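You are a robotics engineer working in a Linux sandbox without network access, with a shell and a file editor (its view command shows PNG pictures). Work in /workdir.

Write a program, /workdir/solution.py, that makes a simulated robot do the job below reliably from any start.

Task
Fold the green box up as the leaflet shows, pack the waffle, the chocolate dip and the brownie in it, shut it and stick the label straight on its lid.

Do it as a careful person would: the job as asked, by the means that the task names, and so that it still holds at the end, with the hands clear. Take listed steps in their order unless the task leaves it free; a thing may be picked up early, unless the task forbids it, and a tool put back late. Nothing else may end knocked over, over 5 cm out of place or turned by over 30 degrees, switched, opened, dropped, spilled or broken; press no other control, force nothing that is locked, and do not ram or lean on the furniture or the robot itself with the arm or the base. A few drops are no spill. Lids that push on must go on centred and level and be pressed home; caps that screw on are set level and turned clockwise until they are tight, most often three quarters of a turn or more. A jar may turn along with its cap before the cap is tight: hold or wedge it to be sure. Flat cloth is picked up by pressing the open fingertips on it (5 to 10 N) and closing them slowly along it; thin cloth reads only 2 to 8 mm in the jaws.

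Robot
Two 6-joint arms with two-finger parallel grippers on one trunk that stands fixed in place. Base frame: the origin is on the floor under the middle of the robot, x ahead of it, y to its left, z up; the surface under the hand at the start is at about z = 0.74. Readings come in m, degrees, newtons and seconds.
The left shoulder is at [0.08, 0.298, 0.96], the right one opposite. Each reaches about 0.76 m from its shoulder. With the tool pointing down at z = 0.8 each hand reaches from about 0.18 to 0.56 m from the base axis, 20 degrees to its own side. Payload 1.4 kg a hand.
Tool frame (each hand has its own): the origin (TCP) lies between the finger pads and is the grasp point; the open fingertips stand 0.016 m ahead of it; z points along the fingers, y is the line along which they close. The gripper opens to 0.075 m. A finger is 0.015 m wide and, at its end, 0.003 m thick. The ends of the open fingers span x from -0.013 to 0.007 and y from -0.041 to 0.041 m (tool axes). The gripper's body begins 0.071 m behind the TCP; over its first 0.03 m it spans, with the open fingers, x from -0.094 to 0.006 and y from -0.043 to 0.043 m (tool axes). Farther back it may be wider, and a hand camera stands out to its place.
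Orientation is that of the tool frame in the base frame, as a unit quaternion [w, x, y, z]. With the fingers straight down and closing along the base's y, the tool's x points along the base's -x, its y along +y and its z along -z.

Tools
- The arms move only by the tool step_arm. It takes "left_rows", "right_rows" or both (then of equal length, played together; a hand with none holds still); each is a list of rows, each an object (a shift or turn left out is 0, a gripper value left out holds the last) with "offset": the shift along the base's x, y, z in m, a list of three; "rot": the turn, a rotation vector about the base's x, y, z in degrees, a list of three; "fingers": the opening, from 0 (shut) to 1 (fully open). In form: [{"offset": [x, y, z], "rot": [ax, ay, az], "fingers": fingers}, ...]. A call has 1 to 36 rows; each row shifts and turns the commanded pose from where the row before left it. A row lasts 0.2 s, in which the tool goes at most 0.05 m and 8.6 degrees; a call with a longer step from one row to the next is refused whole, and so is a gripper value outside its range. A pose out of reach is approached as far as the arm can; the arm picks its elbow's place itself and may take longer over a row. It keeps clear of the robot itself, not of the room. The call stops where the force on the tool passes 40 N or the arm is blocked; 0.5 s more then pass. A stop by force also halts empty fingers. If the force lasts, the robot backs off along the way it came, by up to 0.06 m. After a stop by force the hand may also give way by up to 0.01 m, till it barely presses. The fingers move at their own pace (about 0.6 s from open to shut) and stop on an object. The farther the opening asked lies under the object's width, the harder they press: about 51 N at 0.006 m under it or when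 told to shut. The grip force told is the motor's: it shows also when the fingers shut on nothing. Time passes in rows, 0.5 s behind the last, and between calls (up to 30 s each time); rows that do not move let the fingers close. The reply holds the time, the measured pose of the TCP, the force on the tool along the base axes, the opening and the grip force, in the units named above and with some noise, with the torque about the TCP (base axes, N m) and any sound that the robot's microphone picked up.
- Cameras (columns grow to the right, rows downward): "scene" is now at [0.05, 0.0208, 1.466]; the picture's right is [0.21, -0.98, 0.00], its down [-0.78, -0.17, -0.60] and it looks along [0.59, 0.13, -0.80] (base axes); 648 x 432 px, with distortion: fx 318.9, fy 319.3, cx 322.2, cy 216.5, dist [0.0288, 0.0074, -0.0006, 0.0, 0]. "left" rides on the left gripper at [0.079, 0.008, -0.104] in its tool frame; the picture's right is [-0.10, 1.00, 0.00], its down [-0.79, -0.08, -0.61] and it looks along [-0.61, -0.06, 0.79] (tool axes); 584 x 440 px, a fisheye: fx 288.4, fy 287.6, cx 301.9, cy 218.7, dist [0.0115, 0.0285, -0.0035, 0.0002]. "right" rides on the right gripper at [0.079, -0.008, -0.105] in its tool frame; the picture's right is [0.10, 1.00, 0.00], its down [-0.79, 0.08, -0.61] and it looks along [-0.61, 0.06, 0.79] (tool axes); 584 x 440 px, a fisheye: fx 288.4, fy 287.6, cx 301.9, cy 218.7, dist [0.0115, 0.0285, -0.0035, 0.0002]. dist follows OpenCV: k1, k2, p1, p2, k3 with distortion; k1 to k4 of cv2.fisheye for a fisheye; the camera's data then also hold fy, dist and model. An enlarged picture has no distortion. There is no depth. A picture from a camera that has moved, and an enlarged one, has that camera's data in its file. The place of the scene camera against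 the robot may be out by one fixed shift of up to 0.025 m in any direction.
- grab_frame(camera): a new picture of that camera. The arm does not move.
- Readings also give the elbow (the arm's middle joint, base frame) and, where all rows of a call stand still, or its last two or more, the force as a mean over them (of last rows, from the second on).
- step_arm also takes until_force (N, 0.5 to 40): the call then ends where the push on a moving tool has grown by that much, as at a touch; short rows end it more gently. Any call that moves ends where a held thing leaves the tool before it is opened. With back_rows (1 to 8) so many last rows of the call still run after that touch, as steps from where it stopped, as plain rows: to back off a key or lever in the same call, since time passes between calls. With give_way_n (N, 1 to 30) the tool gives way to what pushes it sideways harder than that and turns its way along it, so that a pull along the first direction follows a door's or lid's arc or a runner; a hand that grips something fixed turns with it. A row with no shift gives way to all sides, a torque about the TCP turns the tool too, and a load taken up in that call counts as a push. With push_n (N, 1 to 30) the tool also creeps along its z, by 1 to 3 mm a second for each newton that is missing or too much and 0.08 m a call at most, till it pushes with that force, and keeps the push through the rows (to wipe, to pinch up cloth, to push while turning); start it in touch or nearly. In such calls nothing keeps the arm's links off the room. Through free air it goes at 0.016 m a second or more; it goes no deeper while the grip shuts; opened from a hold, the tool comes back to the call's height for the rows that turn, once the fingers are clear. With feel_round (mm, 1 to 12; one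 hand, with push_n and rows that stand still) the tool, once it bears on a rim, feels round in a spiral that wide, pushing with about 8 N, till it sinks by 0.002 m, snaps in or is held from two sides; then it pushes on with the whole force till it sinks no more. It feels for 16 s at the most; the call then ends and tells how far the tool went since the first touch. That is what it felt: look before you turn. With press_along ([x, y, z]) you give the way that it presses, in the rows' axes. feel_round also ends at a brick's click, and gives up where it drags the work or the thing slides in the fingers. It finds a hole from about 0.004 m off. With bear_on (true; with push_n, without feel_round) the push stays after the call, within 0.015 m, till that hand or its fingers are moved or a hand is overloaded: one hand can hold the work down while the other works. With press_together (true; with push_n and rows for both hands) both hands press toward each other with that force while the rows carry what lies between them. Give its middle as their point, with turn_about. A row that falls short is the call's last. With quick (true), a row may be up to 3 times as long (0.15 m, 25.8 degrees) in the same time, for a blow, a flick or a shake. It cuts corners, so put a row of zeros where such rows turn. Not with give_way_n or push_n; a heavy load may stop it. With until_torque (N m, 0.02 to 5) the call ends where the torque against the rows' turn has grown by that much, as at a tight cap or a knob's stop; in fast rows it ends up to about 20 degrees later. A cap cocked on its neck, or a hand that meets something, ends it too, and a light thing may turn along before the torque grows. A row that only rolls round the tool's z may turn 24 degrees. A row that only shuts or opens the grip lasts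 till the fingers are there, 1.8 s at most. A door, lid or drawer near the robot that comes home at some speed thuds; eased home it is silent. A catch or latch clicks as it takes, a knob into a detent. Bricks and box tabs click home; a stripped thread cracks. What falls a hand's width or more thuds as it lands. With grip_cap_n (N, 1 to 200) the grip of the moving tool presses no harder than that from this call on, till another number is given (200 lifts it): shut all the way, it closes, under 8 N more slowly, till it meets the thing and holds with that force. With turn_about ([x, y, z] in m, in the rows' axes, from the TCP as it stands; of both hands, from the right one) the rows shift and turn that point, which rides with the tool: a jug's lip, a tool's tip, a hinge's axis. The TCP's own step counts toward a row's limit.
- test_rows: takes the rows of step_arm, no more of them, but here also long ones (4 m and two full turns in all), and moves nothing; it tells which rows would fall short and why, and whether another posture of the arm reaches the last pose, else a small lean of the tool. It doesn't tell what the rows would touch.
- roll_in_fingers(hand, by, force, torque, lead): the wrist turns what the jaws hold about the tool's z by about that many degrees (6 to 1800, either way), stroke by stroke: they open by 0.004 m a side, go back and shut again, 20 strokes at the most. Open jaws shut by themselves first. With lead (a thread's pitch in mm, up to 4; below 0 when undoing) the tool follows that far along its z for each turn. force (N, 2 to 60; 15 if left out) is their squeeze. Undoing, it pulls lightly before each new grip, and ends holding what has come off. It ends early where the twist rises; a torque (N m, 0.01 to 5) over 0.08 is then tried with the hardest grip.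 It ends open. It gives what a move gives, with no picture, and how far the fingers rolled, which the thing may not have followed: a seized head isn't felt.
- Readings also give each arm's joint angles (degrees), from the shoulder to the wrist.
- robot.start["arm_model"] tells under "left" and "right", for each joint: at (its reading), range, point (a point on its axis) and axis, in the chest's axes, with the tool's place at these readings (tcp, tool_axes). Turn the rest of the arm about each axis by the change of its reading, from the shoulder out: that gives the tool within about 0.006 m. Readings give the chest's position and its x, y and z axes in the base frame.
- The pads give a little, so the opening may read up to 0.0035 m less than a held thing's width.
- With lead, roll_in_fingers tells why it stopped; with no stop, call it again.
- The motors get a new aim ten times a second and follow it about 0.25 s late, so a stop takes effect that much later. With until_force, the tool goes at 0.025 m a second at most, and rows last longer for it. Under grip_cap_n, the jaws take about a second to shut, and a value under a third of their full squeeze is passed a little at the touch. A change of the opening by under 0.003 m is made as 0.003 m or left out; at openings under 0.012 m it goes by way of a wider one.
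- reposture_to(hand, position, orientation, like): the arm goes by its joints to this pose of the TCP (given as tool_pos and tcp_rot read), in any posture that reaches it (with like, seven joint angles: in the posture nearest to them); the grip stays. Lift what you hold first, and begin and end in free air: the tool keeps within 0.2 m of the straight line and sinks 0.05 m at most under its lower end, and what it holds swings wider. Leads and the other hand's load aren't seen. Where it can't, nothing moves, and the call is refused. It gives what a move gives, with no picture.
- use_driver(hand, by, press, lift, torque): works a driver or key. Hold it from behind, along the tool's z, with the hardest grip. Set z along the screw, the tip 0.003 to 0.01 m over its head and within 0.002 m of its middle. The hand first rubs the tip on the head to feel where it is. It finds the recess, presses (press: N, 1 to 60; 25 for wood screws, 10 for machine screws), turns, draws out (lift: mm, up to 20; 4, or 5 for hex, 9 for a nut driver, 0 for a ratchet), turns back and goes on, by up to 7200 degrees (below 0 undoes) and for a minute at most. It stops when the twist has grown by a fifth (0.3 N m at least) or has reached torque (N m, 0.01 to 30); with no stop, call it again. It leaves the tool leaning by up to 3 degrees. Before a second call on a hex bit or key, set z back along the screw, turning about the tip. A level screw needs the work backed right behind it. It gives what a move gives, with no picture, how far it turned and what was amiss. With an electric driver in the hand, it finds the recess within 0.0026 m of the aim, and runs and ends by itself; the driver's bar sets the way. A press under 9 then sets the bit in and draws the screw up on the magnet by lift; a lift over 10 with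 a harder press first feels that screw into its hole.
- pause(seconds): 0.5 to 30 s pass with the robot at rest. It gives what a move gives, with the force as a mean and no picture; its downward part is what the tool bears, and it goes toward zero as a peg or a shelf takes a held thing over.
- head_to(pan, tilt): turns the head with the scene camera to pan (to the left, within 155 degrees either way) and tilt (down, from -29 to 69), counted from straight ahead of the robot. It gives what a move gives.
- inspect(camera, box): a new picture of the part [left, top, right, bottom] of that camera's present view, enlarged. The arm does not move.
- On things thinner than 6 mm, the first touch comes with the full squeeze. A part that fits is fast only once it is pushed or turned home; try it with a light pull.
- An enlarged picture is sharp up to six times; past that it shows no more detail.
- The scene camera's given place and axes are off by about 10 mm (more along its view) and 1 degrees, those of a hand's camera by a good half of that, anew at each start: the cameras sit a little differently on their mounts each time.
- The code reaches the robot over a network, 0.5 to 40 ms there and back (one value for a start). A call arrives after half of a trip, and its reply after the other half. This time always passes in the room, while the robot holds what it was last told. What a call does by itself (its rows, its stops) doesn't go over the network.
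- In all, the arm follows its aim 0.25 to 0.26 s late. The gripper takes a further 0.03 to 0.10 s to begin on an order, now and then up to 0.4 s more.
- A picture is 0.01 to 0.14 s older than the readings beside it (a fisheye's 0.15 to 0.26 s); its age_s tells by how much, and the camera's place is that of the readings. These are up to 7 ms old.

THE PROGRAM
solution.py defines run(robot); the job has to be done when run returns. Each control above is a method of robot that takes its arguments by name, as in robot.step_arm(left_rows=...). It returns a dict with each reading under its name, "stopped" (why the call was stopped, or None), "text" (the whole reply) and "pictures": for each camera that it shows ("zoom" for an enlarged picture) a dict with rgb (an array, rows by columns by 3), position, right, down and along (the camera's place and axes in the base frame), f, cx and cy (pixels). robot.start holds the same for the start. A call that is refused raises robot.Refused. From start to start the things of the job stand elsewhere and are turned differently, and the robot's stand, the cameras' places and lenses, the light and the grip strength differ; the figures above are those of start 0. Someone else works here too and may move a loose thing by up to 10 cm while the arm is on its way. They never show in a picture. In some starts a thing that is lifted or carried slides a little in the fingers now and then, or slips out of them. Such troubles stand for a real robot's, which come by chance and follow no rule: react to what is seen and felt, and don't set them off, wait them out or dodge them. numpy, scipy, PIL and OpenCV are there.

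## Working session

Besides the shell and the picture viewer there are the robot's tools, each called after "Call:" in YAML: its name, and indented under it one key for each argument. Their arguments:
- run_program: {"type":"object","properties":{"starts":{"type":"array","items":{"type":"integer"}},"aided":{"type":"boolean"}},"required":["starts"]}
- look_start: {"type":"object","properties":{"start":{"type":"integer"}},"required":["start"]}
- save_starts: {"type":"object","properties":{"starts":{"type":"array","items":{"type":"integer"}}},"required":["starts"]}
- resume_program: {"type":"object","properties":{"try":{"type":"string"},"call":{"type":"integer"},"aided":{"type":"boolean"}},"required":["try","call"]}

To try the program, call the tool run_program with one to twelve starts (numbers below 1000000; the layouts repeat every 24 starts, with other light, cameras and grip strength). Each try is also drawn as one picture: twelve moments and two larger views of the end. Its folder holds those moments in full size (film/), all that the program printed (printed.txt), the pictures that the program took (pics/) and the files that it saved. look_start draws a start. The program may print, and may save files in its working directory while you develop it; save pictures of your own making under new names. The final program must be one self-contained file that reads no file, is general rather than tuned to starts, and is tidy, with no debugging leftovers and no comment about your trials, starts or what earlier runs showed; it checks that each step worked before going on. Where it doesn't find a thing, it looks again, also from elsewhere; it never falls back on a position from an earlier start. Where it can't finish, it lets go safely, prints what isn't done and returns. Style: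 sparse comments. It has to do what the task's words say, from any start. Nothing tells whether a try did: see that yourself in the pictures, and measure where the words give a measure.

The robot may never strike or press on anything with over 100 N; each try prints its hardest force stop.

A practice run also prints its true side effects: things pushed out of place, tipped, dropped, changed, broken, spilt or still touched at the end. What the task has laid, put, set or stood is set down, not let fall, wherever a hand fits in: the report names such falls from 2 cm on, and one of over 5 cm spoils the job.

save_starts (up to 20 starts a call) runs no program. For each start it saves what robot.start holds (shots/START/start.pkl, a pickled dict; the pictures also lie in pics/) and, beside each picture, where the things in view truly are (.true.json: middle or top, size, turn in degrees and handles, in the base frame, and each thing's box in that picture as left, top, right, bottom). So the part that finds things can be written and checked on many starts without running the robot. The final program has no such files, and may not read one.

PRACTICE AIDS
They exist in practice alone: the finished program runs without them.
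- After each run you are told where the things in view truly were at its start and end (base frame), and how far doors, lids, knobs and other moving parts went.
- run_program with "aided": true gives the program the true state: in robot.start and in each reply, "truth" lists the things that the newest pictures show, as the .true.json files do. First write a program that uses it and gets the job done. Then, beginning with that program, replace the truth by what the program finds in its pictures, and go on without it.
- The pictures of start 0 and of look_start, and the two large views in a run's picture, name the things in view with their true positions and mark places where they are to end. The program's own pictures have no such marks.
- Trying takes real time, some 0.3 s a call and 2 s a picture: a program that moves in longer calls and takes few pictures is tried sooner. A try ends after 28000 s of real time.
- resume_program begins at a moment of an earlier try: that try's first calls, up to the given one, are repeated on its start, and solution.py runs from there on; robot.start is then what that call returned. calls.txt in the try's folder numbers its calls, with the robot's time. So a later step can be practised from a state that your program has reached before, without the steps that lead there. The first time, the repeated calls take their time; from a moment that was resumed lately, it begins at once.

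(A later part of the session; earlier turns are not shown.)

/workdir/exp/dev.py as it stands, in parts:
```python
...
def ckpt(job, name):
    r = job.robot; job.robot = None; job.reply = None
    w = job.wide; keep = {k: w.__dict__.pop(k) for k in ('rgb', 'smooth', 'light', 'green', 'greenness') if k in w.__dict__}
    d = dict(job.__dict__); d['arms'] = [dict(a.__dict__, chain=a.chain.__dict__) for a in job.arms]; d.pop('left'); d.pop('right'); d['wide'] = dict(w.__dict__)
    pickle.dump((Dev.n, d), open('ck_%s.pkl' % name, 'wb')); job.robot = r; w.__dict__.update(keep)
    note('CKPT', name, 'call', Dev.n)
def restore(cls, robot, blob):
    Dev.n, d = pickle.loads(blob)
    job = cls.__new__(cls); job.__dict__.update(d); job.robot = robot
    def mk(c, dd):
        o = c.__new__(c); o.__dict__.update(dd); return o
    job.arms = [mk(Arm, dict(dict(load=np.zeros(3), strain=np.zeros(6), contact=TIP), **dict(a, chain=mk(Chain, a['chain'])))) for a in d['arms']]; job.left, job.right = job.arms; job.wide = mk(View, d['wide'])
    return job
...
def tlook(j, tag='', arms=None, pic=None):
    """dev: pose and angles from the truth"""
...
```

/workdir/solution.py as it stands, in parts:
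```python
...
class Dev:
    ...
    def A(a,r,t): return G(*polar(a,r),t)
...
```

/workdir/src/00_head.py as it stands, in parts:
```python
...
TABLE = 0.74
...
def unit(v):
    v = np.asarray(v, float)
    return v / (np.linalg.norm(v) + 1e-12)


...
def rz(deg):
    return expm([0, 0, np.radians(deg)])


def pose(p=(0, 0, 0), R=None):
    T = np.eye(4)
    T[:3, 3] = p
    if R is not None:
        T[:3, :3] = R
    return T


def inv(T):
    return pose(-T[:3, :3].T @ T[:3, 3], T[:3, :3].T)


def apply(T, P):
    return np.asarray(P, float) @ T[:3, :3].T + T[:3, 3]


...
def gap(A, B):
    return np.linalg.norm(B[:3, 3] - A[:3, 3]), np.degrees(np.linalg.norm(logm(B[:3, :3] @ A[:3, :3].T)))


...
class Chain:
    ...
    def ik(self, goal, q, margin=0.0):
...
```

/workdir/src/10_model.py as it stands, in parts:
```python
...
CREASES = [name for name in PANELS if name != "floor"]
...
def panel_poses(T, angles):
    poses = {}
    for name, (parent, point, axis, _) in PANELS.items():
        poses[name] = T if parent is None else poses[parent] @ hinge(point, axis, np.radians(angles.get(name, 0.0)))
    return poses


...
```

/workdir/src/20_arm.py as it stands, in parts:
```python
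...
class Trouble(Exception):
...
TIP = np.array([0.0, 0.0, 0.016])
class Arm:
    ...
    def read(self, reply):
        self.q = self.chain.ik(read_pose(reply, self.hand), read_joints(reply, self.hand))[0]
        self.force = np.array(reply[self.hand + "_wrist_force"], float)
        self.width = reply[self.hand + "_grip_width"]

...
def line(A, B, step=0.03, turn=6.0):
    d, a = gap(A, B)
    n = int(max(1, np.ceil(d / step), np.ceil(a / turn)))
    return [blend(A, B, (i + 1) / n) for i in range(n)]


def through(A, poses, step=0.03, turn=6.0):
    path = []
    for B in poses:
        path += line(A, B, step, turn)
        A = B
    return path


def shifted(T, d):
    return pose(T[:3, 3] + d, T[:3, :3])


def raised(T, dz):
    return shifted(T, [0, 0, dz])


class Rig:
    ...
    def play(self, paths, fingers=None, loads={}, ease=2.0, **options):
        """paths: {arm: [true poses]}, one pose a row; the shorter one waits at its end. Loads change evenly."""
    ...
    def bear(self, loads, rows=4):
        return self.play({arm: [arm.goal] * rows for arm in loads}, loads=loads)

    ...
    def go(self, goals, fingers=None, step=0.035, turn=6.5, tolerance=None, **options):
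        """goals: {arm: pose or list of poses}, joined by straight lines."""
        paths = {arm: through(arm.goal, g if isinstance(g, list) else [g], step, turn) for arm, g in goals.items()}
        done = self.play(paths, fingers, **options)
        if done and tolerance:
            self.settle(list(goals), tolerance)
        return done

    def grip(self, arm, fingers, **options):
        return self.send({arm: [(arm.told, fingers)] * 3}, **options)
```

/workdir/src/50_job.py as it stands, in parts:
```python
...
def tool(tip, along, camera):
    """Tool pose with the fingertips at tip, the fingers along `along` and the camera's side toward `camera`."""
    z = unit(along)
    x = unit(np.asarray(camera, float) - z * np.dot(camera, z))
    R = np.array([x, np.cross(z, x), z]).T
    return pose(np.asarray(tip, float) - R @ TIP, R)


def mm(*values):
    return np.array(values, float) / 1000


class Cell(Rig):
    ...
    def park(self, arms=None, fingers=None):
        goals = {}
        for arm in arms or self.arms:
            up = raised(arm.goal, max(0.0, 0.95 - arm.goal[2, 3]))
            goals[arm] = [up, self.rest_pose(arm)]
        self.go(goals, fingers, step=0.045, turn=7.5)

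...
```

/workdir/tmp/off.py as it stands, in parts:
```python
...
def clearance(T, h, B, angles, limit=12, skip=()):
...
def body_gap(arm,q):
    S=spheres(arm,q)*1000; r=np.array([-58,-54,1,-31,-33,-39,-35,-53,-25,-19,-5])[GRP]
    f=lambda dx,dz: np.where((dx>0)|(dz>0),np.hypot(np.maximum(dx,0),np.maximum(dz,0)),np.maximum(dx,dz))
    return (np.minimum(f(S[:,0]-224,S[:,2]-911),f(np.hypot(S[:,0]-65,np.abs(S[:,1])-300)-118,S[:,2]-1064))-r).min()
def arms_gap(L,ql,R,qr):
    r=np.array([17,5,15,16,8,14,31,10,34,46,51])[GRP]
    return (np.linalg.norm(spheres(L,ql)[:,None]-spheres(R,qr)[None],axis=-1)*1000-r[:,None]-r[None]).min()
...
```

```bash
cd /workdir; cat exp/e1.py exp/e4.py; cut -c1-200 runs/006_start0/log.txt | head -20; cat tmp/lay.py
```

```text
def experiment(j):
    j.calibrate(); ckpt(j,'cal'); L,R=j.arms; B=j.B
    note(B[:3,3]*1000)
    G={a:B@tool(mm(137*a.side,0,20),[-0.35*a.side,0,-1],[a.side,-0.6,0]) for a in j.arms}
    j.go({a:[raised(G[a],0.08),G[a]] for a in j.arms},0.0); note(arm_line(j))
    for k in range(3): j.settle(j.arms,0.0003,1); note(arm_line(j))
    for z in (10,5,2,0,-2,-5,-10,-15,-20):
        j.go({a:raised(G[a],(z-20)/1000) for a in j.arms},step=0.005); note(z,arm_line(j))
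    j.go({a:raised(G[a],(-12-20)/1000) for a in j.arms},step=0.005,lead=False)
    snap(j,'pressed')
    N=pose([0.37,0,B[2,3]],rz(-90))
    j.play({a:[blend(B,N,s)@inv(B)@a.goal for s in np.linspace(0,1,14)[1:]] for a in j.arms})
    j.B=N; snap(j,'slid')
    j.go({a:raised(a.goal,0.06) for a in j.arms}); snap(j,'up')
    ckpt(j,'slid')
def experiment(j):
    L,R=j.arms; B=j.B
    box=[[-170,-160,0],[170,-160,0],[-170,60,120],[170,60,120]]
    j.go({R:raised(R.goal,0.04)})
    H=B@tool(mm(40,40,20),[-1.1,-0.5,-1],[0,-1,0])
    j.go({R:[H]},0.0,tolerance=0.002); j.go({R:raised(H,-0.036)},step=0.01)
    j.go({L:j.rest_pose(L)}); j.B=B=fit_flat(j.scene(),B)
    def G(v,z,t=5):
        T=tool(mm(-25,v,z),[0.15,np.sin(np.radians(t)),-np.cos(np.radians(t))],[-1,0,0])
        return B@T@pose([0,0.0375*np.sign(T[1,1]),0])
    def A(a,r,t=5): a=np.radians(a); return G(-61.6-r*np.cos(a),r*np.sin(a),t)
    def at(): return np.round((apply(inv(B)@L.T,TIP)-apply(inv(B)@G(0,0),TIP))*1000,1)
    j.go({L:[G(-133,70),G(-133,6)]},1.0,tolerance=0.001); note(at())
    j.go({L:G(-133,-3)},step=0.002); note(at(),L.force); z0=at()[2]
    j.go({L:G(-113,z0-1)},step=0.002,ease=0.25); note(at(),L.force)
    for k in range(5):
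        j.go({L:G(-113,z0-1+2*(k+1))},step=0.0006,ease=0.15); note(k,at(),L.force,truth_line())
    j.go({L:[A(20,55),A(30,55),A(45,55)]},step=0.003,ease=0.3); snap(j,'45',box,arms=[L]); note(at())
    if Dev.truth['front wall']['now']<10: return
    j.go({L:[A(60,50),A(75,48),A(90,48)]},step=0.005); snap(j,'90',box,arms=[L])
    j.go({L:[G(-140,30)]},step=0.01); snap(j,'rel',box,arms=[L]); j.robot.pause(seconds=10); j.scene(); note(truth_line())
    for amax in (110,130,150):
        j.go({L:[G(-135,20)]+[A(a,48) for a in range(45,amax,10)]+[A(amax,48)]},step=0.012); snap(j,str(amax),box,arms=[L])
        j.go({L:[A(a,50) for a in range(amax,80,-15)]+[G(-135,20)]},step=0.012); j.scene(); note('rel',truth_line()); j.robot.pause(seconds=10); j.scene(); note('10s',truth_line())
    snap(j,'end',box,arms=[L])
    j.robot.pause(seconds=30); j.robot.pause(seconds=30); j.scene(); note('70s',truth_line())
[41] calibrated [9, 9] [True, True] 0.71
[41] CKPT cal call 41
[41] [426.9  88.6 741.6]
[42] l tip [-138.    -3.8   17.8] err [-1.  -3.8 -2.2] F [-0. -0.  2.] w0 r tip [137.9  -7.   17.9] err [ 0.9 -7.  -2.1] F [-1. -1.  0.] w0
[43] l tip [-136.1    0.9   18.2] err [ 0.9  0.9 -1.8] F [ 0.  1. -1.] w0 r tip [135.9   2.7  20.9] err [-1.1  2.7  0.9] F [ 0. -5.  1.] w0
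[44] l tip [-136.     1.5   19.9] err [ 1.   1.5 -0.1] F [-0. -0. -2.] w0 r tip [137.   -2.7  18.1] err [ 0.  -2.7 -1.9] F [ 1. -2.  1.] w0
[45] l tip [-136.8    0.6   20.7] err [0.2 0.6 0.7] F [ 0.  2. -1.] w0 r tip [136.2   0.4  19.2] err [-0.8  0.4 -0.8] F [ 0. -1. -1.] w0
[46] 10 l tip [-137.2   -0.8   11.2] err [-0.2 -0.8  1.2] F [1. 0. 2.] w0 r tip [137.5  -3.    7.3] err [ 0.5 -3.  -2.7] F [ 1. -2.  1.] w0
[47] 5 l tip [-137.1   -0.6    5.9] err [-0.1 -0.6  0.9] F [0. 1. 2.] w0 r tip [137.   -2.5   2.9] err [-0.  -2.5 -2.1] F [-1. -1.  2.] w0
[48] 2 l tip [-137.4   -1.1    2.6] err [-0.4 -1.1  0.6] F [ 1. -0.  1.] w0 r tip [137.   -1.1   1.9] err [ 0.  -1.1 -0.1] F [0. 0. 2.] w0
[49] 0 l tip [-137.1   -1.4    2.3] err [-0.1 -1.4  2.3] F [-1. -0.  3.] w0 r tip [136.7  -1.5   0.5] err [-0.3 -1.5  0.5] F [-0. -1.  1.] w0
[50] -2 l tip [-137.5   -1.4    1.8] err [-0.5 -1.4  3.8] F [-1.  0.  4.] w0 r tip [136.6  -1.5   0.3] err [-0.4 -1.5  2.3] F [-0. -1.  2.] w0
[51] -5 l tip [-137.5   -1.4    1.4] err [-0.5 -1.4  6.4] F [-2. -1.  6.] w0 r tip [136.5  -1.5   0.1] err [-0.5 -1.5  5.1] F [1. 1. 3.] w0
[52] -10 l tip [-137.3   -1.5    1. ] err [-0.3 -1.5 11. ] F [-3. -3. 10.] w0 r tip [136.1  -1.4  -0.5] err [-0.9 -1.4  9.5] F [ 0. -1.  4.] w0
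[53] -15 l tip [-137.3   -1.4    0.6] err [-0.3 -1.4 15.6] F [-2. -2. 14.] w0 r tip [136.3  -1.3  -0.9] err [-0.7 -1.3 14.1] F [ 1. -2.  8.] w0
[54] -20 l tip [-137.3   -1.3   -0.1] err [-0.3 -1.3 19.9] F [-3. -3. 18.] w0 r tip [136.5  -1.1  -1. ] err [-0.5 -1.1 19. ] F [ 2. -2.  8.] w0
[56] pressed box [0.432, 0.085, 0.741] -76 tilt 0 | feL=0 beL=0 oL=-0 tL=0 iL=0 feR=-0 beR=0 oR=-0 tR=0 iR=0 l tip [-137.3   -1.2    0.7] err [-0.3 -1.2 12.7] F [-3. -2. 15.] w0 r tip [136.3  -1.1  -0
[58] slid box [0.408, 0.027, 0.741] -84 tilt 0 | feL=0 beL=0 oL=-0 tL=0 iL=0 feR=0 beR=0 oR=-0 tR=0 iR=0 l tip [-153.9   17.     0.5] err [-16.9  17.   12.5] F [-6. -2. 10.] w0 r tip [118.8  28.1   2.
[60] up box [0.407, 0.027, 0.742] -84 tilt 0 | feL=0 beL=0 oL=-0 tL=0 iL=0 feR=0 oR=-0 tR=0 iR=0 l tip [-134.9    9.9   51.5] err [2.1 9.9 3.5] F [-0.  1.  0.] w0 r tip [133.3   9.2  51.6] err [-3.7  
[60] CKPT slid call 60
import sys,pickle,json,glob
exec(open('src/00_head.py').read()); exec(open('src/10_model.py').read())
ims=[]
c=0.004
for s in range(24):
    st=pickle.load(open(f'shots/{s}/start.pkl','rb')); v=View(st['pictures']['scene'])
    xs=np.arange(0.95,0.08,-c); ys=np.arange(0.75,-0.65,-c)
    g=np.stack([np.repeat(xs[:,None],len(ys),1),np.repeat(ys[None],len(xs),0),np.full((len(xs),len(ys)),TABLE)],-1)
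    p=v.project(g).astype(np.float32); im=cv2.remap(v.rgb[:,:,::-1].copy(),p[...,0],p[...,1],cv2.INTER_LINEAR)
    im=(255*(im/255.)**0.7).astype(np.uint8)
    px=lambda x,y:(int((0.75-y)/c),int((0.95-x)/c))
    th={}
    for f in glob.glob(f'shots/{s}/pics/*.true.json'):
        for t in json.load(open(f))['things']: th[t['name']]=t
    for n,col in (('waffle',(0,165,255)),('brownie',(0,0,255)),('chocolate dip',(255,0,255)),('label feeder',(255,255,0))):
        if n in th:
            t=th[n]; P=np.array([[a*t['size'][0]/2,b*t['size'][1]/2,0] for a,b in ((1,1),(1,-1),(-1,-1),(-1,1))])@rz(t['yaw']).T+t['centre']
            cv2.polylines(im,[np.array([px(*q[:2]) for q in P])],True,col,1)
    for x in (0.2,0.3,0.4,0.5): cv2.line(im,px(x,0.02),px(x,-0.02),(0,255,255),1)
    cv2.putText(im,str(s),(3,16),0,0.6,(0,255,255),2); ims.append(im)
cv2.imwrite('tmp/a.jpg',np.vstack([np.hstack(ims[i:i+5]+[ims[0]*0]*(5-len(ims[i:i+5]))) for i in range(0,24,5)]))
```

```bash
cd /workdir && cat > src/60_fold.py <<'E'
# ---------------------------------------------------------------- folding

OPEN = 0.075


def polar(degrees, radius):
    return radius * np.cos(np.radians(degrees)), radius * np.sin(np.radians(degrees))


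def tan(degrees):
    return np.tan(np.radians(degrees))


class Folder(Cell):
    """Moves that fold the box. Places are in mm in the box frame; s is -1 on the left and 1 on the right."""

    def at(self, tip, along, camera=(0, -1, 0), finger=None, width=OPEN):
        """Tool pose; with `finger` (a direction), the tip of the finger on that side goes to `tip`."""
        T = tool(mm(*tip), along, camera)
        if finger is not None:
            T = T @ pose([0, -width / 2 * np.sign(T[:3, 1] @ finger), 0])
        return self.B @ T

    def on_panel(self, name, angles, tip, along, camera):
        return panel_poses(self.B, angles)[name] @ tool(mm(*tip), along, camera)

    def force(self, *newtons):
        return self.B[:3, :3] @ np.array(newtons, float)

    def turning(self, T, point, axis, torque):
        """The force at the fingertips that puts this torque on a crease."""
        axis = self.force(*axis)
        lever = apply(T, TIP) - apply(self.B, mm(*point))
        lever -= axis * (lever @ axis)
        return torque * np.cross(axis, lever) / (lever @ lever)

    def approach(self, arm, T, fingers, clear=0.11, tolerance=0.0015):
        """Up, across at a height of `clear` over the table, and down to T, slowly at the end."""
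        def lifted(T):
            return raised(T, max(0.0, TABLE + clear - apply(T, TIP)[2]))

        path = through(arm.goal, [lifted(arm.goal), lifted(T), raised(T, 0.025)], 0.035, 7.0)
        if self.play({arm: path + line(path[-1], T, 0.006)}, fingers, {arm: np.zeros(3)}) and tolerance:
            self.settle([arm], tolerance)

    def hold(self, arm, along, u=30, v=20, newtons=18):
        T = self.at((arm.side * u, v, 0), along)
        self.approach(arm, raised(T, 0.007), 0.0, tolerance=0.002)
        self.go({arm: T}, step=0.003)
        self.bear({arm: [0, 0, -newtons]})

    def let_go(self, arm, up=0.11):
        self.bear({arm: np.zeros(3)}, 3)
        self.go({arm: raised(arm.goal, up)})

    def edge_stroke(self, arm, crease, v, length, angle, last, reach, push=18):
        """Catches a side flap's edge with one pad and swings the flap up about its crease."""
        s = arm.side
        pitch = max(0.0, 2.5 * (apply(self.B, mm(0, v, 0))[0] - 0.47))

        def pad(x, z):
            return self.at((s * (crease + x), v, z), (-s * tan(7), pitch, -1), finger=(s, 0, 0))

        x, z = polar(angle, length)
        if z < 8:
            self.approach(arm, pad(x + 14, 4), 1.0)
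            path = [pad(x + 9, -2), pad(x + 4, -4), pad(x - push, -4)]
            path += [pad(x - push, z) for x, z in (polar(a, length) for a in (5, 10, 15, 20))]
        else:
            self.approach(arm, pad(x + 14, max(3, z - 15)), 1.0)
            path = [pad(x - 8, max(3, z - 15))]
        self.go({arm: path}, step=0.003)
        angles = [a for a in np.linspace(35, last, int(last - 35) // 10 + 1) if a > angle]
        self.go({arm: [pad(*polar(a, reach)) for a in angles]}, step=0.008)
        return pad

    def crease_back_ear(self, arm):
        s, name = arm.side, "bear" + "LR"[arm.side > 0]
        pad = self.edge_stroke(arm, 100, 84, 56.3, self.angles[name], 175, 42)
        self.bear({arm: [0, 0, -6]})
        self.look("flat", arm)
        self.go({arm: [pad(*polar(a, r)) for a, r in ((160, 44), (130, 46), (100, 50), (80, 60), (80, 90))]},
                step=0.015, loads={arm: np.zeros(3)})

    def lift_front_ear(self, arm):
        pad = self.edge_stroke(arm, 100, -90, 56.3, self.angles["fear" + "LR"[arm.side > 0]], 45, 45)
        self.go({arm: [pad(62, 25), pad(66, 60)]}, step=0.012)

    def lift_front_wall(self, arm):
        """Takes the raised ear as a handle, bends the front wall up by it and lays the ear flat again."""
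        s, name = arm.side, "fear" + "LR"[arm.side > 0]

        def pinch(wall):
            return self.on_panel(name, {"front": wall, name: 55}, (s * 126, -92, -0.8), (-s, tan(11), 0), (0, -1, 0))

        T = pinch(0)
        lower = apply(inv(self.B), apply(T, TIP) - 0.015 * T[:3, 1] * np.sign(T[2, 1])) * 1000

        def under(x, z):
            return shifted(T, self.force(s * (100 + x) - lower[0], 0, z - lower[2]) / 1000)

        self.approach(arm, under(68, 5), 0.4)
        self.go({arm: [under(50, 5), under(40, 8), T]}, step=0.006)
        self.grip(arm, 0.0)
        self.go({arm: [pinch(a) for a in (10, 20, 30, 40, 50, 56, 45, 35, 25)]}, turn=4)
        self.grip(arm, 0.4)
        self.go({arm: arm.goal @ pose([0, 0, -0.045])})

    def flatten_front_ear(self, arm):
        s, name = arm.side, "fear" + "LR"[arm.side > 0]
        wall = self.angles["front"] - 4

        def tip(w):
            p = apply(panel_poses(np.eye(4), {"front": wall, name: w})[name], mm(s * 146, -100, 1)) * 1000
            return self.at(p, (-s * 0.25, 0, -1))

        self.approach(arm, tip(45), 0.0, tolerance=None)
        self.go({arm: [tip(w) for w in (30, 15, 0, -8, -8, 15, 45)]}, step=0.005)

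    def overbend_front_wall(self, arm):
        s = arm.side

        def tip(x, z, lean):
            return self.at((s * 40, -61.6 - x, z), (0, tan(lean), -1), (s, 0, 0))

        def arc(angles, radius, lean, torque):
            path = [tip(*polar(a, radius), lean) for a in angles]
            self.go({arm: path}, step=0.008, loads={arm: self.turning(path[-1], (0, -61.6, 0), (-1, 0, 0), torque)})

        x, z = polar(self.angles["front"], 67.7)
        self.approach(arm, tip(x + 16, max(6, z - 18), 25), 0.0)
        self.go({arm: tip(x - 3, max(6, z - 18), 25)}, step=0.006)
        for angles in ((20, 35), (50, 65), (80, 95), (110, 125)):
            if angles[0] > self.angles["front"] - 10:
                arc(angles, 52, 24, 0.3)
        arc((140, 152), 52, 15, 0.5)
        arc((160, 166), 52, 15, 0.95)
        self.look("flat", arm)
        self.go({arm: [tip(*polar(a, 54), 15) for a in (155, 140)]}, step=0.01, loads={arm: np.zeros(3)})
        self.go({arm: [tip(*polar(a, 54), 15) for a in (120, 100, 85)] + [tip(25, 60, 10), tip(25, 100, 10)]}, step=0.015)

    def crease_front_ear(self, arm):
        """Sweeps the upright ear round with a fingertip, low down so that the wall isn't pushed over."""
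        s = arm.side

        def tip(w, z=10, off=4):
            (c, n), roll = polar(w, 1), np.interp(w, [10, 90], [70, 50])
            front, out = np.interp(w, [0, 40, 100, 150], [0.6, 0.45, 0, -0.3]), np.interp(w, [0, 60, 120, 170], [0, 0.25, 0.3, 0.2])
            ahead, inward = polar(roll, 1)
            return self.at((s * (100 + 43 * c + off * n), -61.6 + 43 * n - off * c, z), (-s * out, front, -1),
                           (-s * inward, -ahead, -front * ahead - out * inward))

        first = self.angles["fear" + "LR"[s > 0]] - 8
        self.approach(arm, tip(first, off=15), 0.0, tolerance=0.002)
        for last, newtons in ((30, 2), (90, 2), (150, 2.5), (180, 3)):
            if last > first:
                c, n = polar(last, newtons)
                self.go({arm: [tip(w) for w in np.linspace(first, last, int(last - first) // 10 + 2)]}, step=0.01,
                        loads={arm: self.force(-s * n, c, 0)})
                first = last
        self.look("flat", arm)
        self.go({arm: [tip(w, z) for w, z in ((160, 12), (140, 30), (115, 50), (95, 70), (80, 100))]}, step=0.015,
                loads={arm: np.zeros(3)})

    def lift_side(self, arm):
        pad = self.edge_stroke(arm, 103.3, 0, 139.2, 0, 85, 122)
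        self.look("up", arm)
        self.go({arm: [pad(*polar(a, r)) for a, r in ((70, 124), (55, 128), (42, 140), (40, 165), (50, 190))]}, step=0.02)

    def raise_back_wall(self, arm):
        """Pinches the back ear lightly, so that it pivots between the pads, and carries it round."""
        s = arm.side

        def pinch(wall):
            p = apply(panel_poses(self.B, {"back": wall, "bear" + "LR"[s > 0]: 90})["bear" + "LR"[s > 0]], mm(s * 135, 94, 0))
            return pose(p, self.at((0, 0, 0), (0, tan(np.interp(wall, [0, 90], [6, 42])), -1))[:3, :3])

        self.approach(arm, pinch(0), 0.5)
        self.grip(arm, 0.0, grip_cap_n=15)
        for wall in (15, 30, 45, 60, 75, 90):
            self.go({arm: [pinch(wall - 7), pinch(wall)]}, step=0.005,
                    loads={arm: self.turning(pinch(wall) @ pose(-TIP), (0, 61.6, 0), (1, 0, 0), 0.35)})
            self.look("back%d" % wall, arm)
E
cat > exp/prim.py <<'E'
BOX=[[-190,-160,0],[190,-160,0],[-190,130,170],[190,130,170]]
class Job(Folder):
    def look(j, tag='', arm=None, pic=None):
        for n in CREASES: j.angles.setdefault(n, 0.0)
        tlook(j, tag, [arm] if arm else None, pic)
def slide_to(j, N):
    for k in range(4):
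        j.look('slide'); d,a=gap(j.B,N)
        if d<0.005 and a<1.5: return
        G={a:j.at((137*a.side,0,0),[-0.35*a.side,0,-1],[a.side,-0.6,0]) for a in j.arms}
        j.go({a:[raised(G[a],0.06),raised(G[a],0.02)] for a in j.arms},0.0); j.go(G,step=0.005); j.bear({a:[0,0,-7] for a in j.arms})
        B=j.B; goal={a:N@inv(B)@G[a] for a in j.arms}
        j.go(goal,step=0.01,turn=2,loads={a:2.0*unit(goal[a][:3,3]-G[a][:3,3])+[0,0,-7] for a in j.arms})
        j.bear({a:[0,0,0] for a in j.arms},2); j.go({a:raised(a.goal,0.05) for a in j.arms})
def retry(j,f,arm,ok,n=3):
    for k in range(n):
        f(arm); j.look(f.__name__,None,BOX)
        if ok(): return
    raise Trouble(f.__name__)
E
cat > exp/f1.py <<'E'
def experiment(j):
    L,R=j.arms; A=j.angles
    slide_to(j,pose([0.416,0.03,j.B[2,3]],rz(-90))); j.park(); ckpt(j,'placed')
    j.hold(R,(-0.55,0,-1)); j.look('held')
    retry(j,j.crease_back_ear,L,lambda:A['bearL']>85)
    retry(j,j.lift_front_ear,L,lambda:A['fearL']>9)
    retry(j,j.lift_front_wall,L,lambda:A['front']>15,1)
    retry(j,j.flatten_front_ear,L,lambda:A['fearL']<12,2); ckpt(j,'wall20')
    retry(j,j.overbend_front_wall,L,lambda:A['front']>84,2); ckpt(j,'wall90')
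    retry(j,j.crease_front_ear,L,lambda:A['fearL']>86,2); ckpt(j,'earL')
    retry(j,j.lift_side,L,lambda:A['outerL']>25); ckpt(j,'sideL')
    j.let_go(R); j.park([R]); j.hold(L,(0.3,0.65,-1),20,20); j.look('held')
    retry(j,j.crease_back_ear,R,lambda:A['bearR']>85)
    retry(j,j.crease_front_ear,R,lambda:A['fearR']>86,2); ckpt(j,'earR')
    j.raise_back_wall(R); j.look('end',R,BOX)
E
cat > tmp/dry.py <<'E'
# dry run of primitives: reach + arm gaps
exec(open('/workdir/tmp/off.py').read())
class Dry(Job):
    def look(j,*a,**k): pass
    def settle(j,*a,**k): pass
    def send(j,commands,**o):
        for k in range(len(next(iter(commands.values())))):
            for arm,c in commands.items():
                arm.told=c[k][0]; arm.q,m=arm.chain.ik(arm.told,arm.q)
                j.worst['miss']=max(j.worst['miss'],m*1000); j.worst['body']=min(j.worst['body'],body_gap(arm,arm.q))
                j.worst['joint']=min(j.worst['joint'],np.degrees(np.minimum(arm.q-arm.chain.low,arm.chain.high-arm.q)[1:].min()))
            j.worst['arms']=min(j.worst['arms'],arms_gap(j.left,j.left.q,j.right,j.right.q))
        return True
    def test(j,name,f,*a):
        j.worst=dict(miss=0,body=999,joint=999,arms=999); f(*a); print(name,{k:round(v) for k,v in j.worst.items()})
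def dry(path,x=0.416,y=0.03,yaw=-90):
    j=restore(Dry,None,open(path,'rb').read()); j.B=pose([x,y,j.B[2,3]],rz(yaw)); j.angles={n:0.0 for n in CREASES}; return j
E
cat > tmp/r2.py <<'E'
exec(open('/workdir/tmp/dry.py').read())
j=dry('runs/006_start0/ck_cal.pkl'); L,R=j.arms; A=j.angles
j.test('hold',j.hold,R,(-0.55,0,-1))
for f in (j.crease_back_ear,j.lift_front_ear,j.lift_front_wall): j.test(f.__name__,f,L)
A['front']=23
for f in (j.flatten_front_ear,j.overbend_front_wall): j.test(f.__name__,f,L)
A['front']=90; A['fearL']=A['fearR']=-40
for f in (j.crease_front_ear,j.lift_side): j.test(f.__name__,f,L)
print(clearance(R.goal,0,j.B,{'front':165}),'|',clearance(R.goal,0,j.B,{'front':120}))
j.let_go(R); j.park([R]); j.test('hold',j.hold,L,(0.3,0.65,-1),20,20)
print(clearance(L.goal,0,j.B,{'front':90,'back':90,'fearL':92,'bearL':92,'outerL':45},25))
for f in (j.crease_back_ear,j.crease_front_ear,j.raise_back_wall): j.test(f.__name__,f,R)
print(clearance(R.goal,1,j.B,{'front':90,'back':90,'fearR':92,'bearR':90},25))
E
python3 tmp/r2.py
```

```text
hold {'miss': 0, 'body': 74, 'joint': 10, 'arms': 443}
crease_back_ear {'miss': 0, 'body': 93, 'joint': 10, 'arms': 25}
lift_front_ear {'miss': 0, 'body': 61, 'joint': 19, 'arms': 102}
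lift_front_wall {'miss': 0, 'body': 38, 'joint': 6, 'arms': 146}
flatten_front_ear {'miss': 0, 'body': 52, 'joint': 34, 'arms': 164}
overbend_front_wall {'miss': 0, 'body': 5, 'joint': 43, 'arms': 26}
crease_front_ear {'miss': 0, 'body': 23, 'joint': 16, 'arms': 55}
lift_side {'miss': 0, 'body': 152, 'joint': 23, 'arms': 117}
f-/table 0, f-/front 9, f+/table 2, f+/front 9 | f-/table 0, f+/table 2
hold {'miss': 0, 'body': 67, 'joint': 23, 'arms': 483}
f-/table -2, f-/lid 20, f+/table -3, f+/lid 20, body/front 19, body/lid 8, body/fearL 14, body/wingL 8
crease_back_ear {'miss': 0, 'body': 89, 'joint': 10, 'arms': 52}
crease_front_ear {'miss': 0, 'body': 42, 'joint': 4, 'arms': 35}
raise_back_wall {'miss': 0, 'body': 107, 'joint': 6, 'arms': 69}
f-/table 17, f-/back 24, f-/fearR 5, f-/bearR -1, f-/wingR 24, f+/table 17, f+/back 24, f+/lid 24, f+/fearR 5, f+/bearR 1, f+/wingR 24, body/lid 13, body/fearR 18, body/wingR 13, cam/front 21, cam/fearR 22
```

```bash
cd /workdir && ls src exp tmp runs | head -120
```

```text
exp:
calib.py
dev.py
e1.py
e10.py
e11.py
e12.py
e13.py
e14.py
e15.py
e2.py
e3.py
e4.py
e5.py
e6.py
e7.py
e8.py
e9.py
f1.py
m1.py
prim.py

runs:
003_start0
004_start0
005_start0
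005_start5
006_start0
007_start0
008_start0
009_start0
010_start0
011_start0
012_start0
013_start0
014_start0
015_start0
016_start0
017_start0
018_start0
019_start0
020_start0
021_start0
022_start0
023_start0
024_start0
025_start0
026_start0
027_start0
028_start0
029_start0
030_start0
031_start0

src:
00_head.py
10_model.py
20_arm.py
30_calib.py
50_job.py
60_fold.py

tmp:
a.jpg
a.png
b.png
bodypts.pkl
cal1.py
cal2.py
cal3.py
cal4.py
dry.py
geo.py
lay.py
log.txt
m2.py
m3.py
off.py
ov0.jpg
ov1.jpg
r1.py
r2.py
rect.png
rect.py
sheet0.jpg
stiff.py
```

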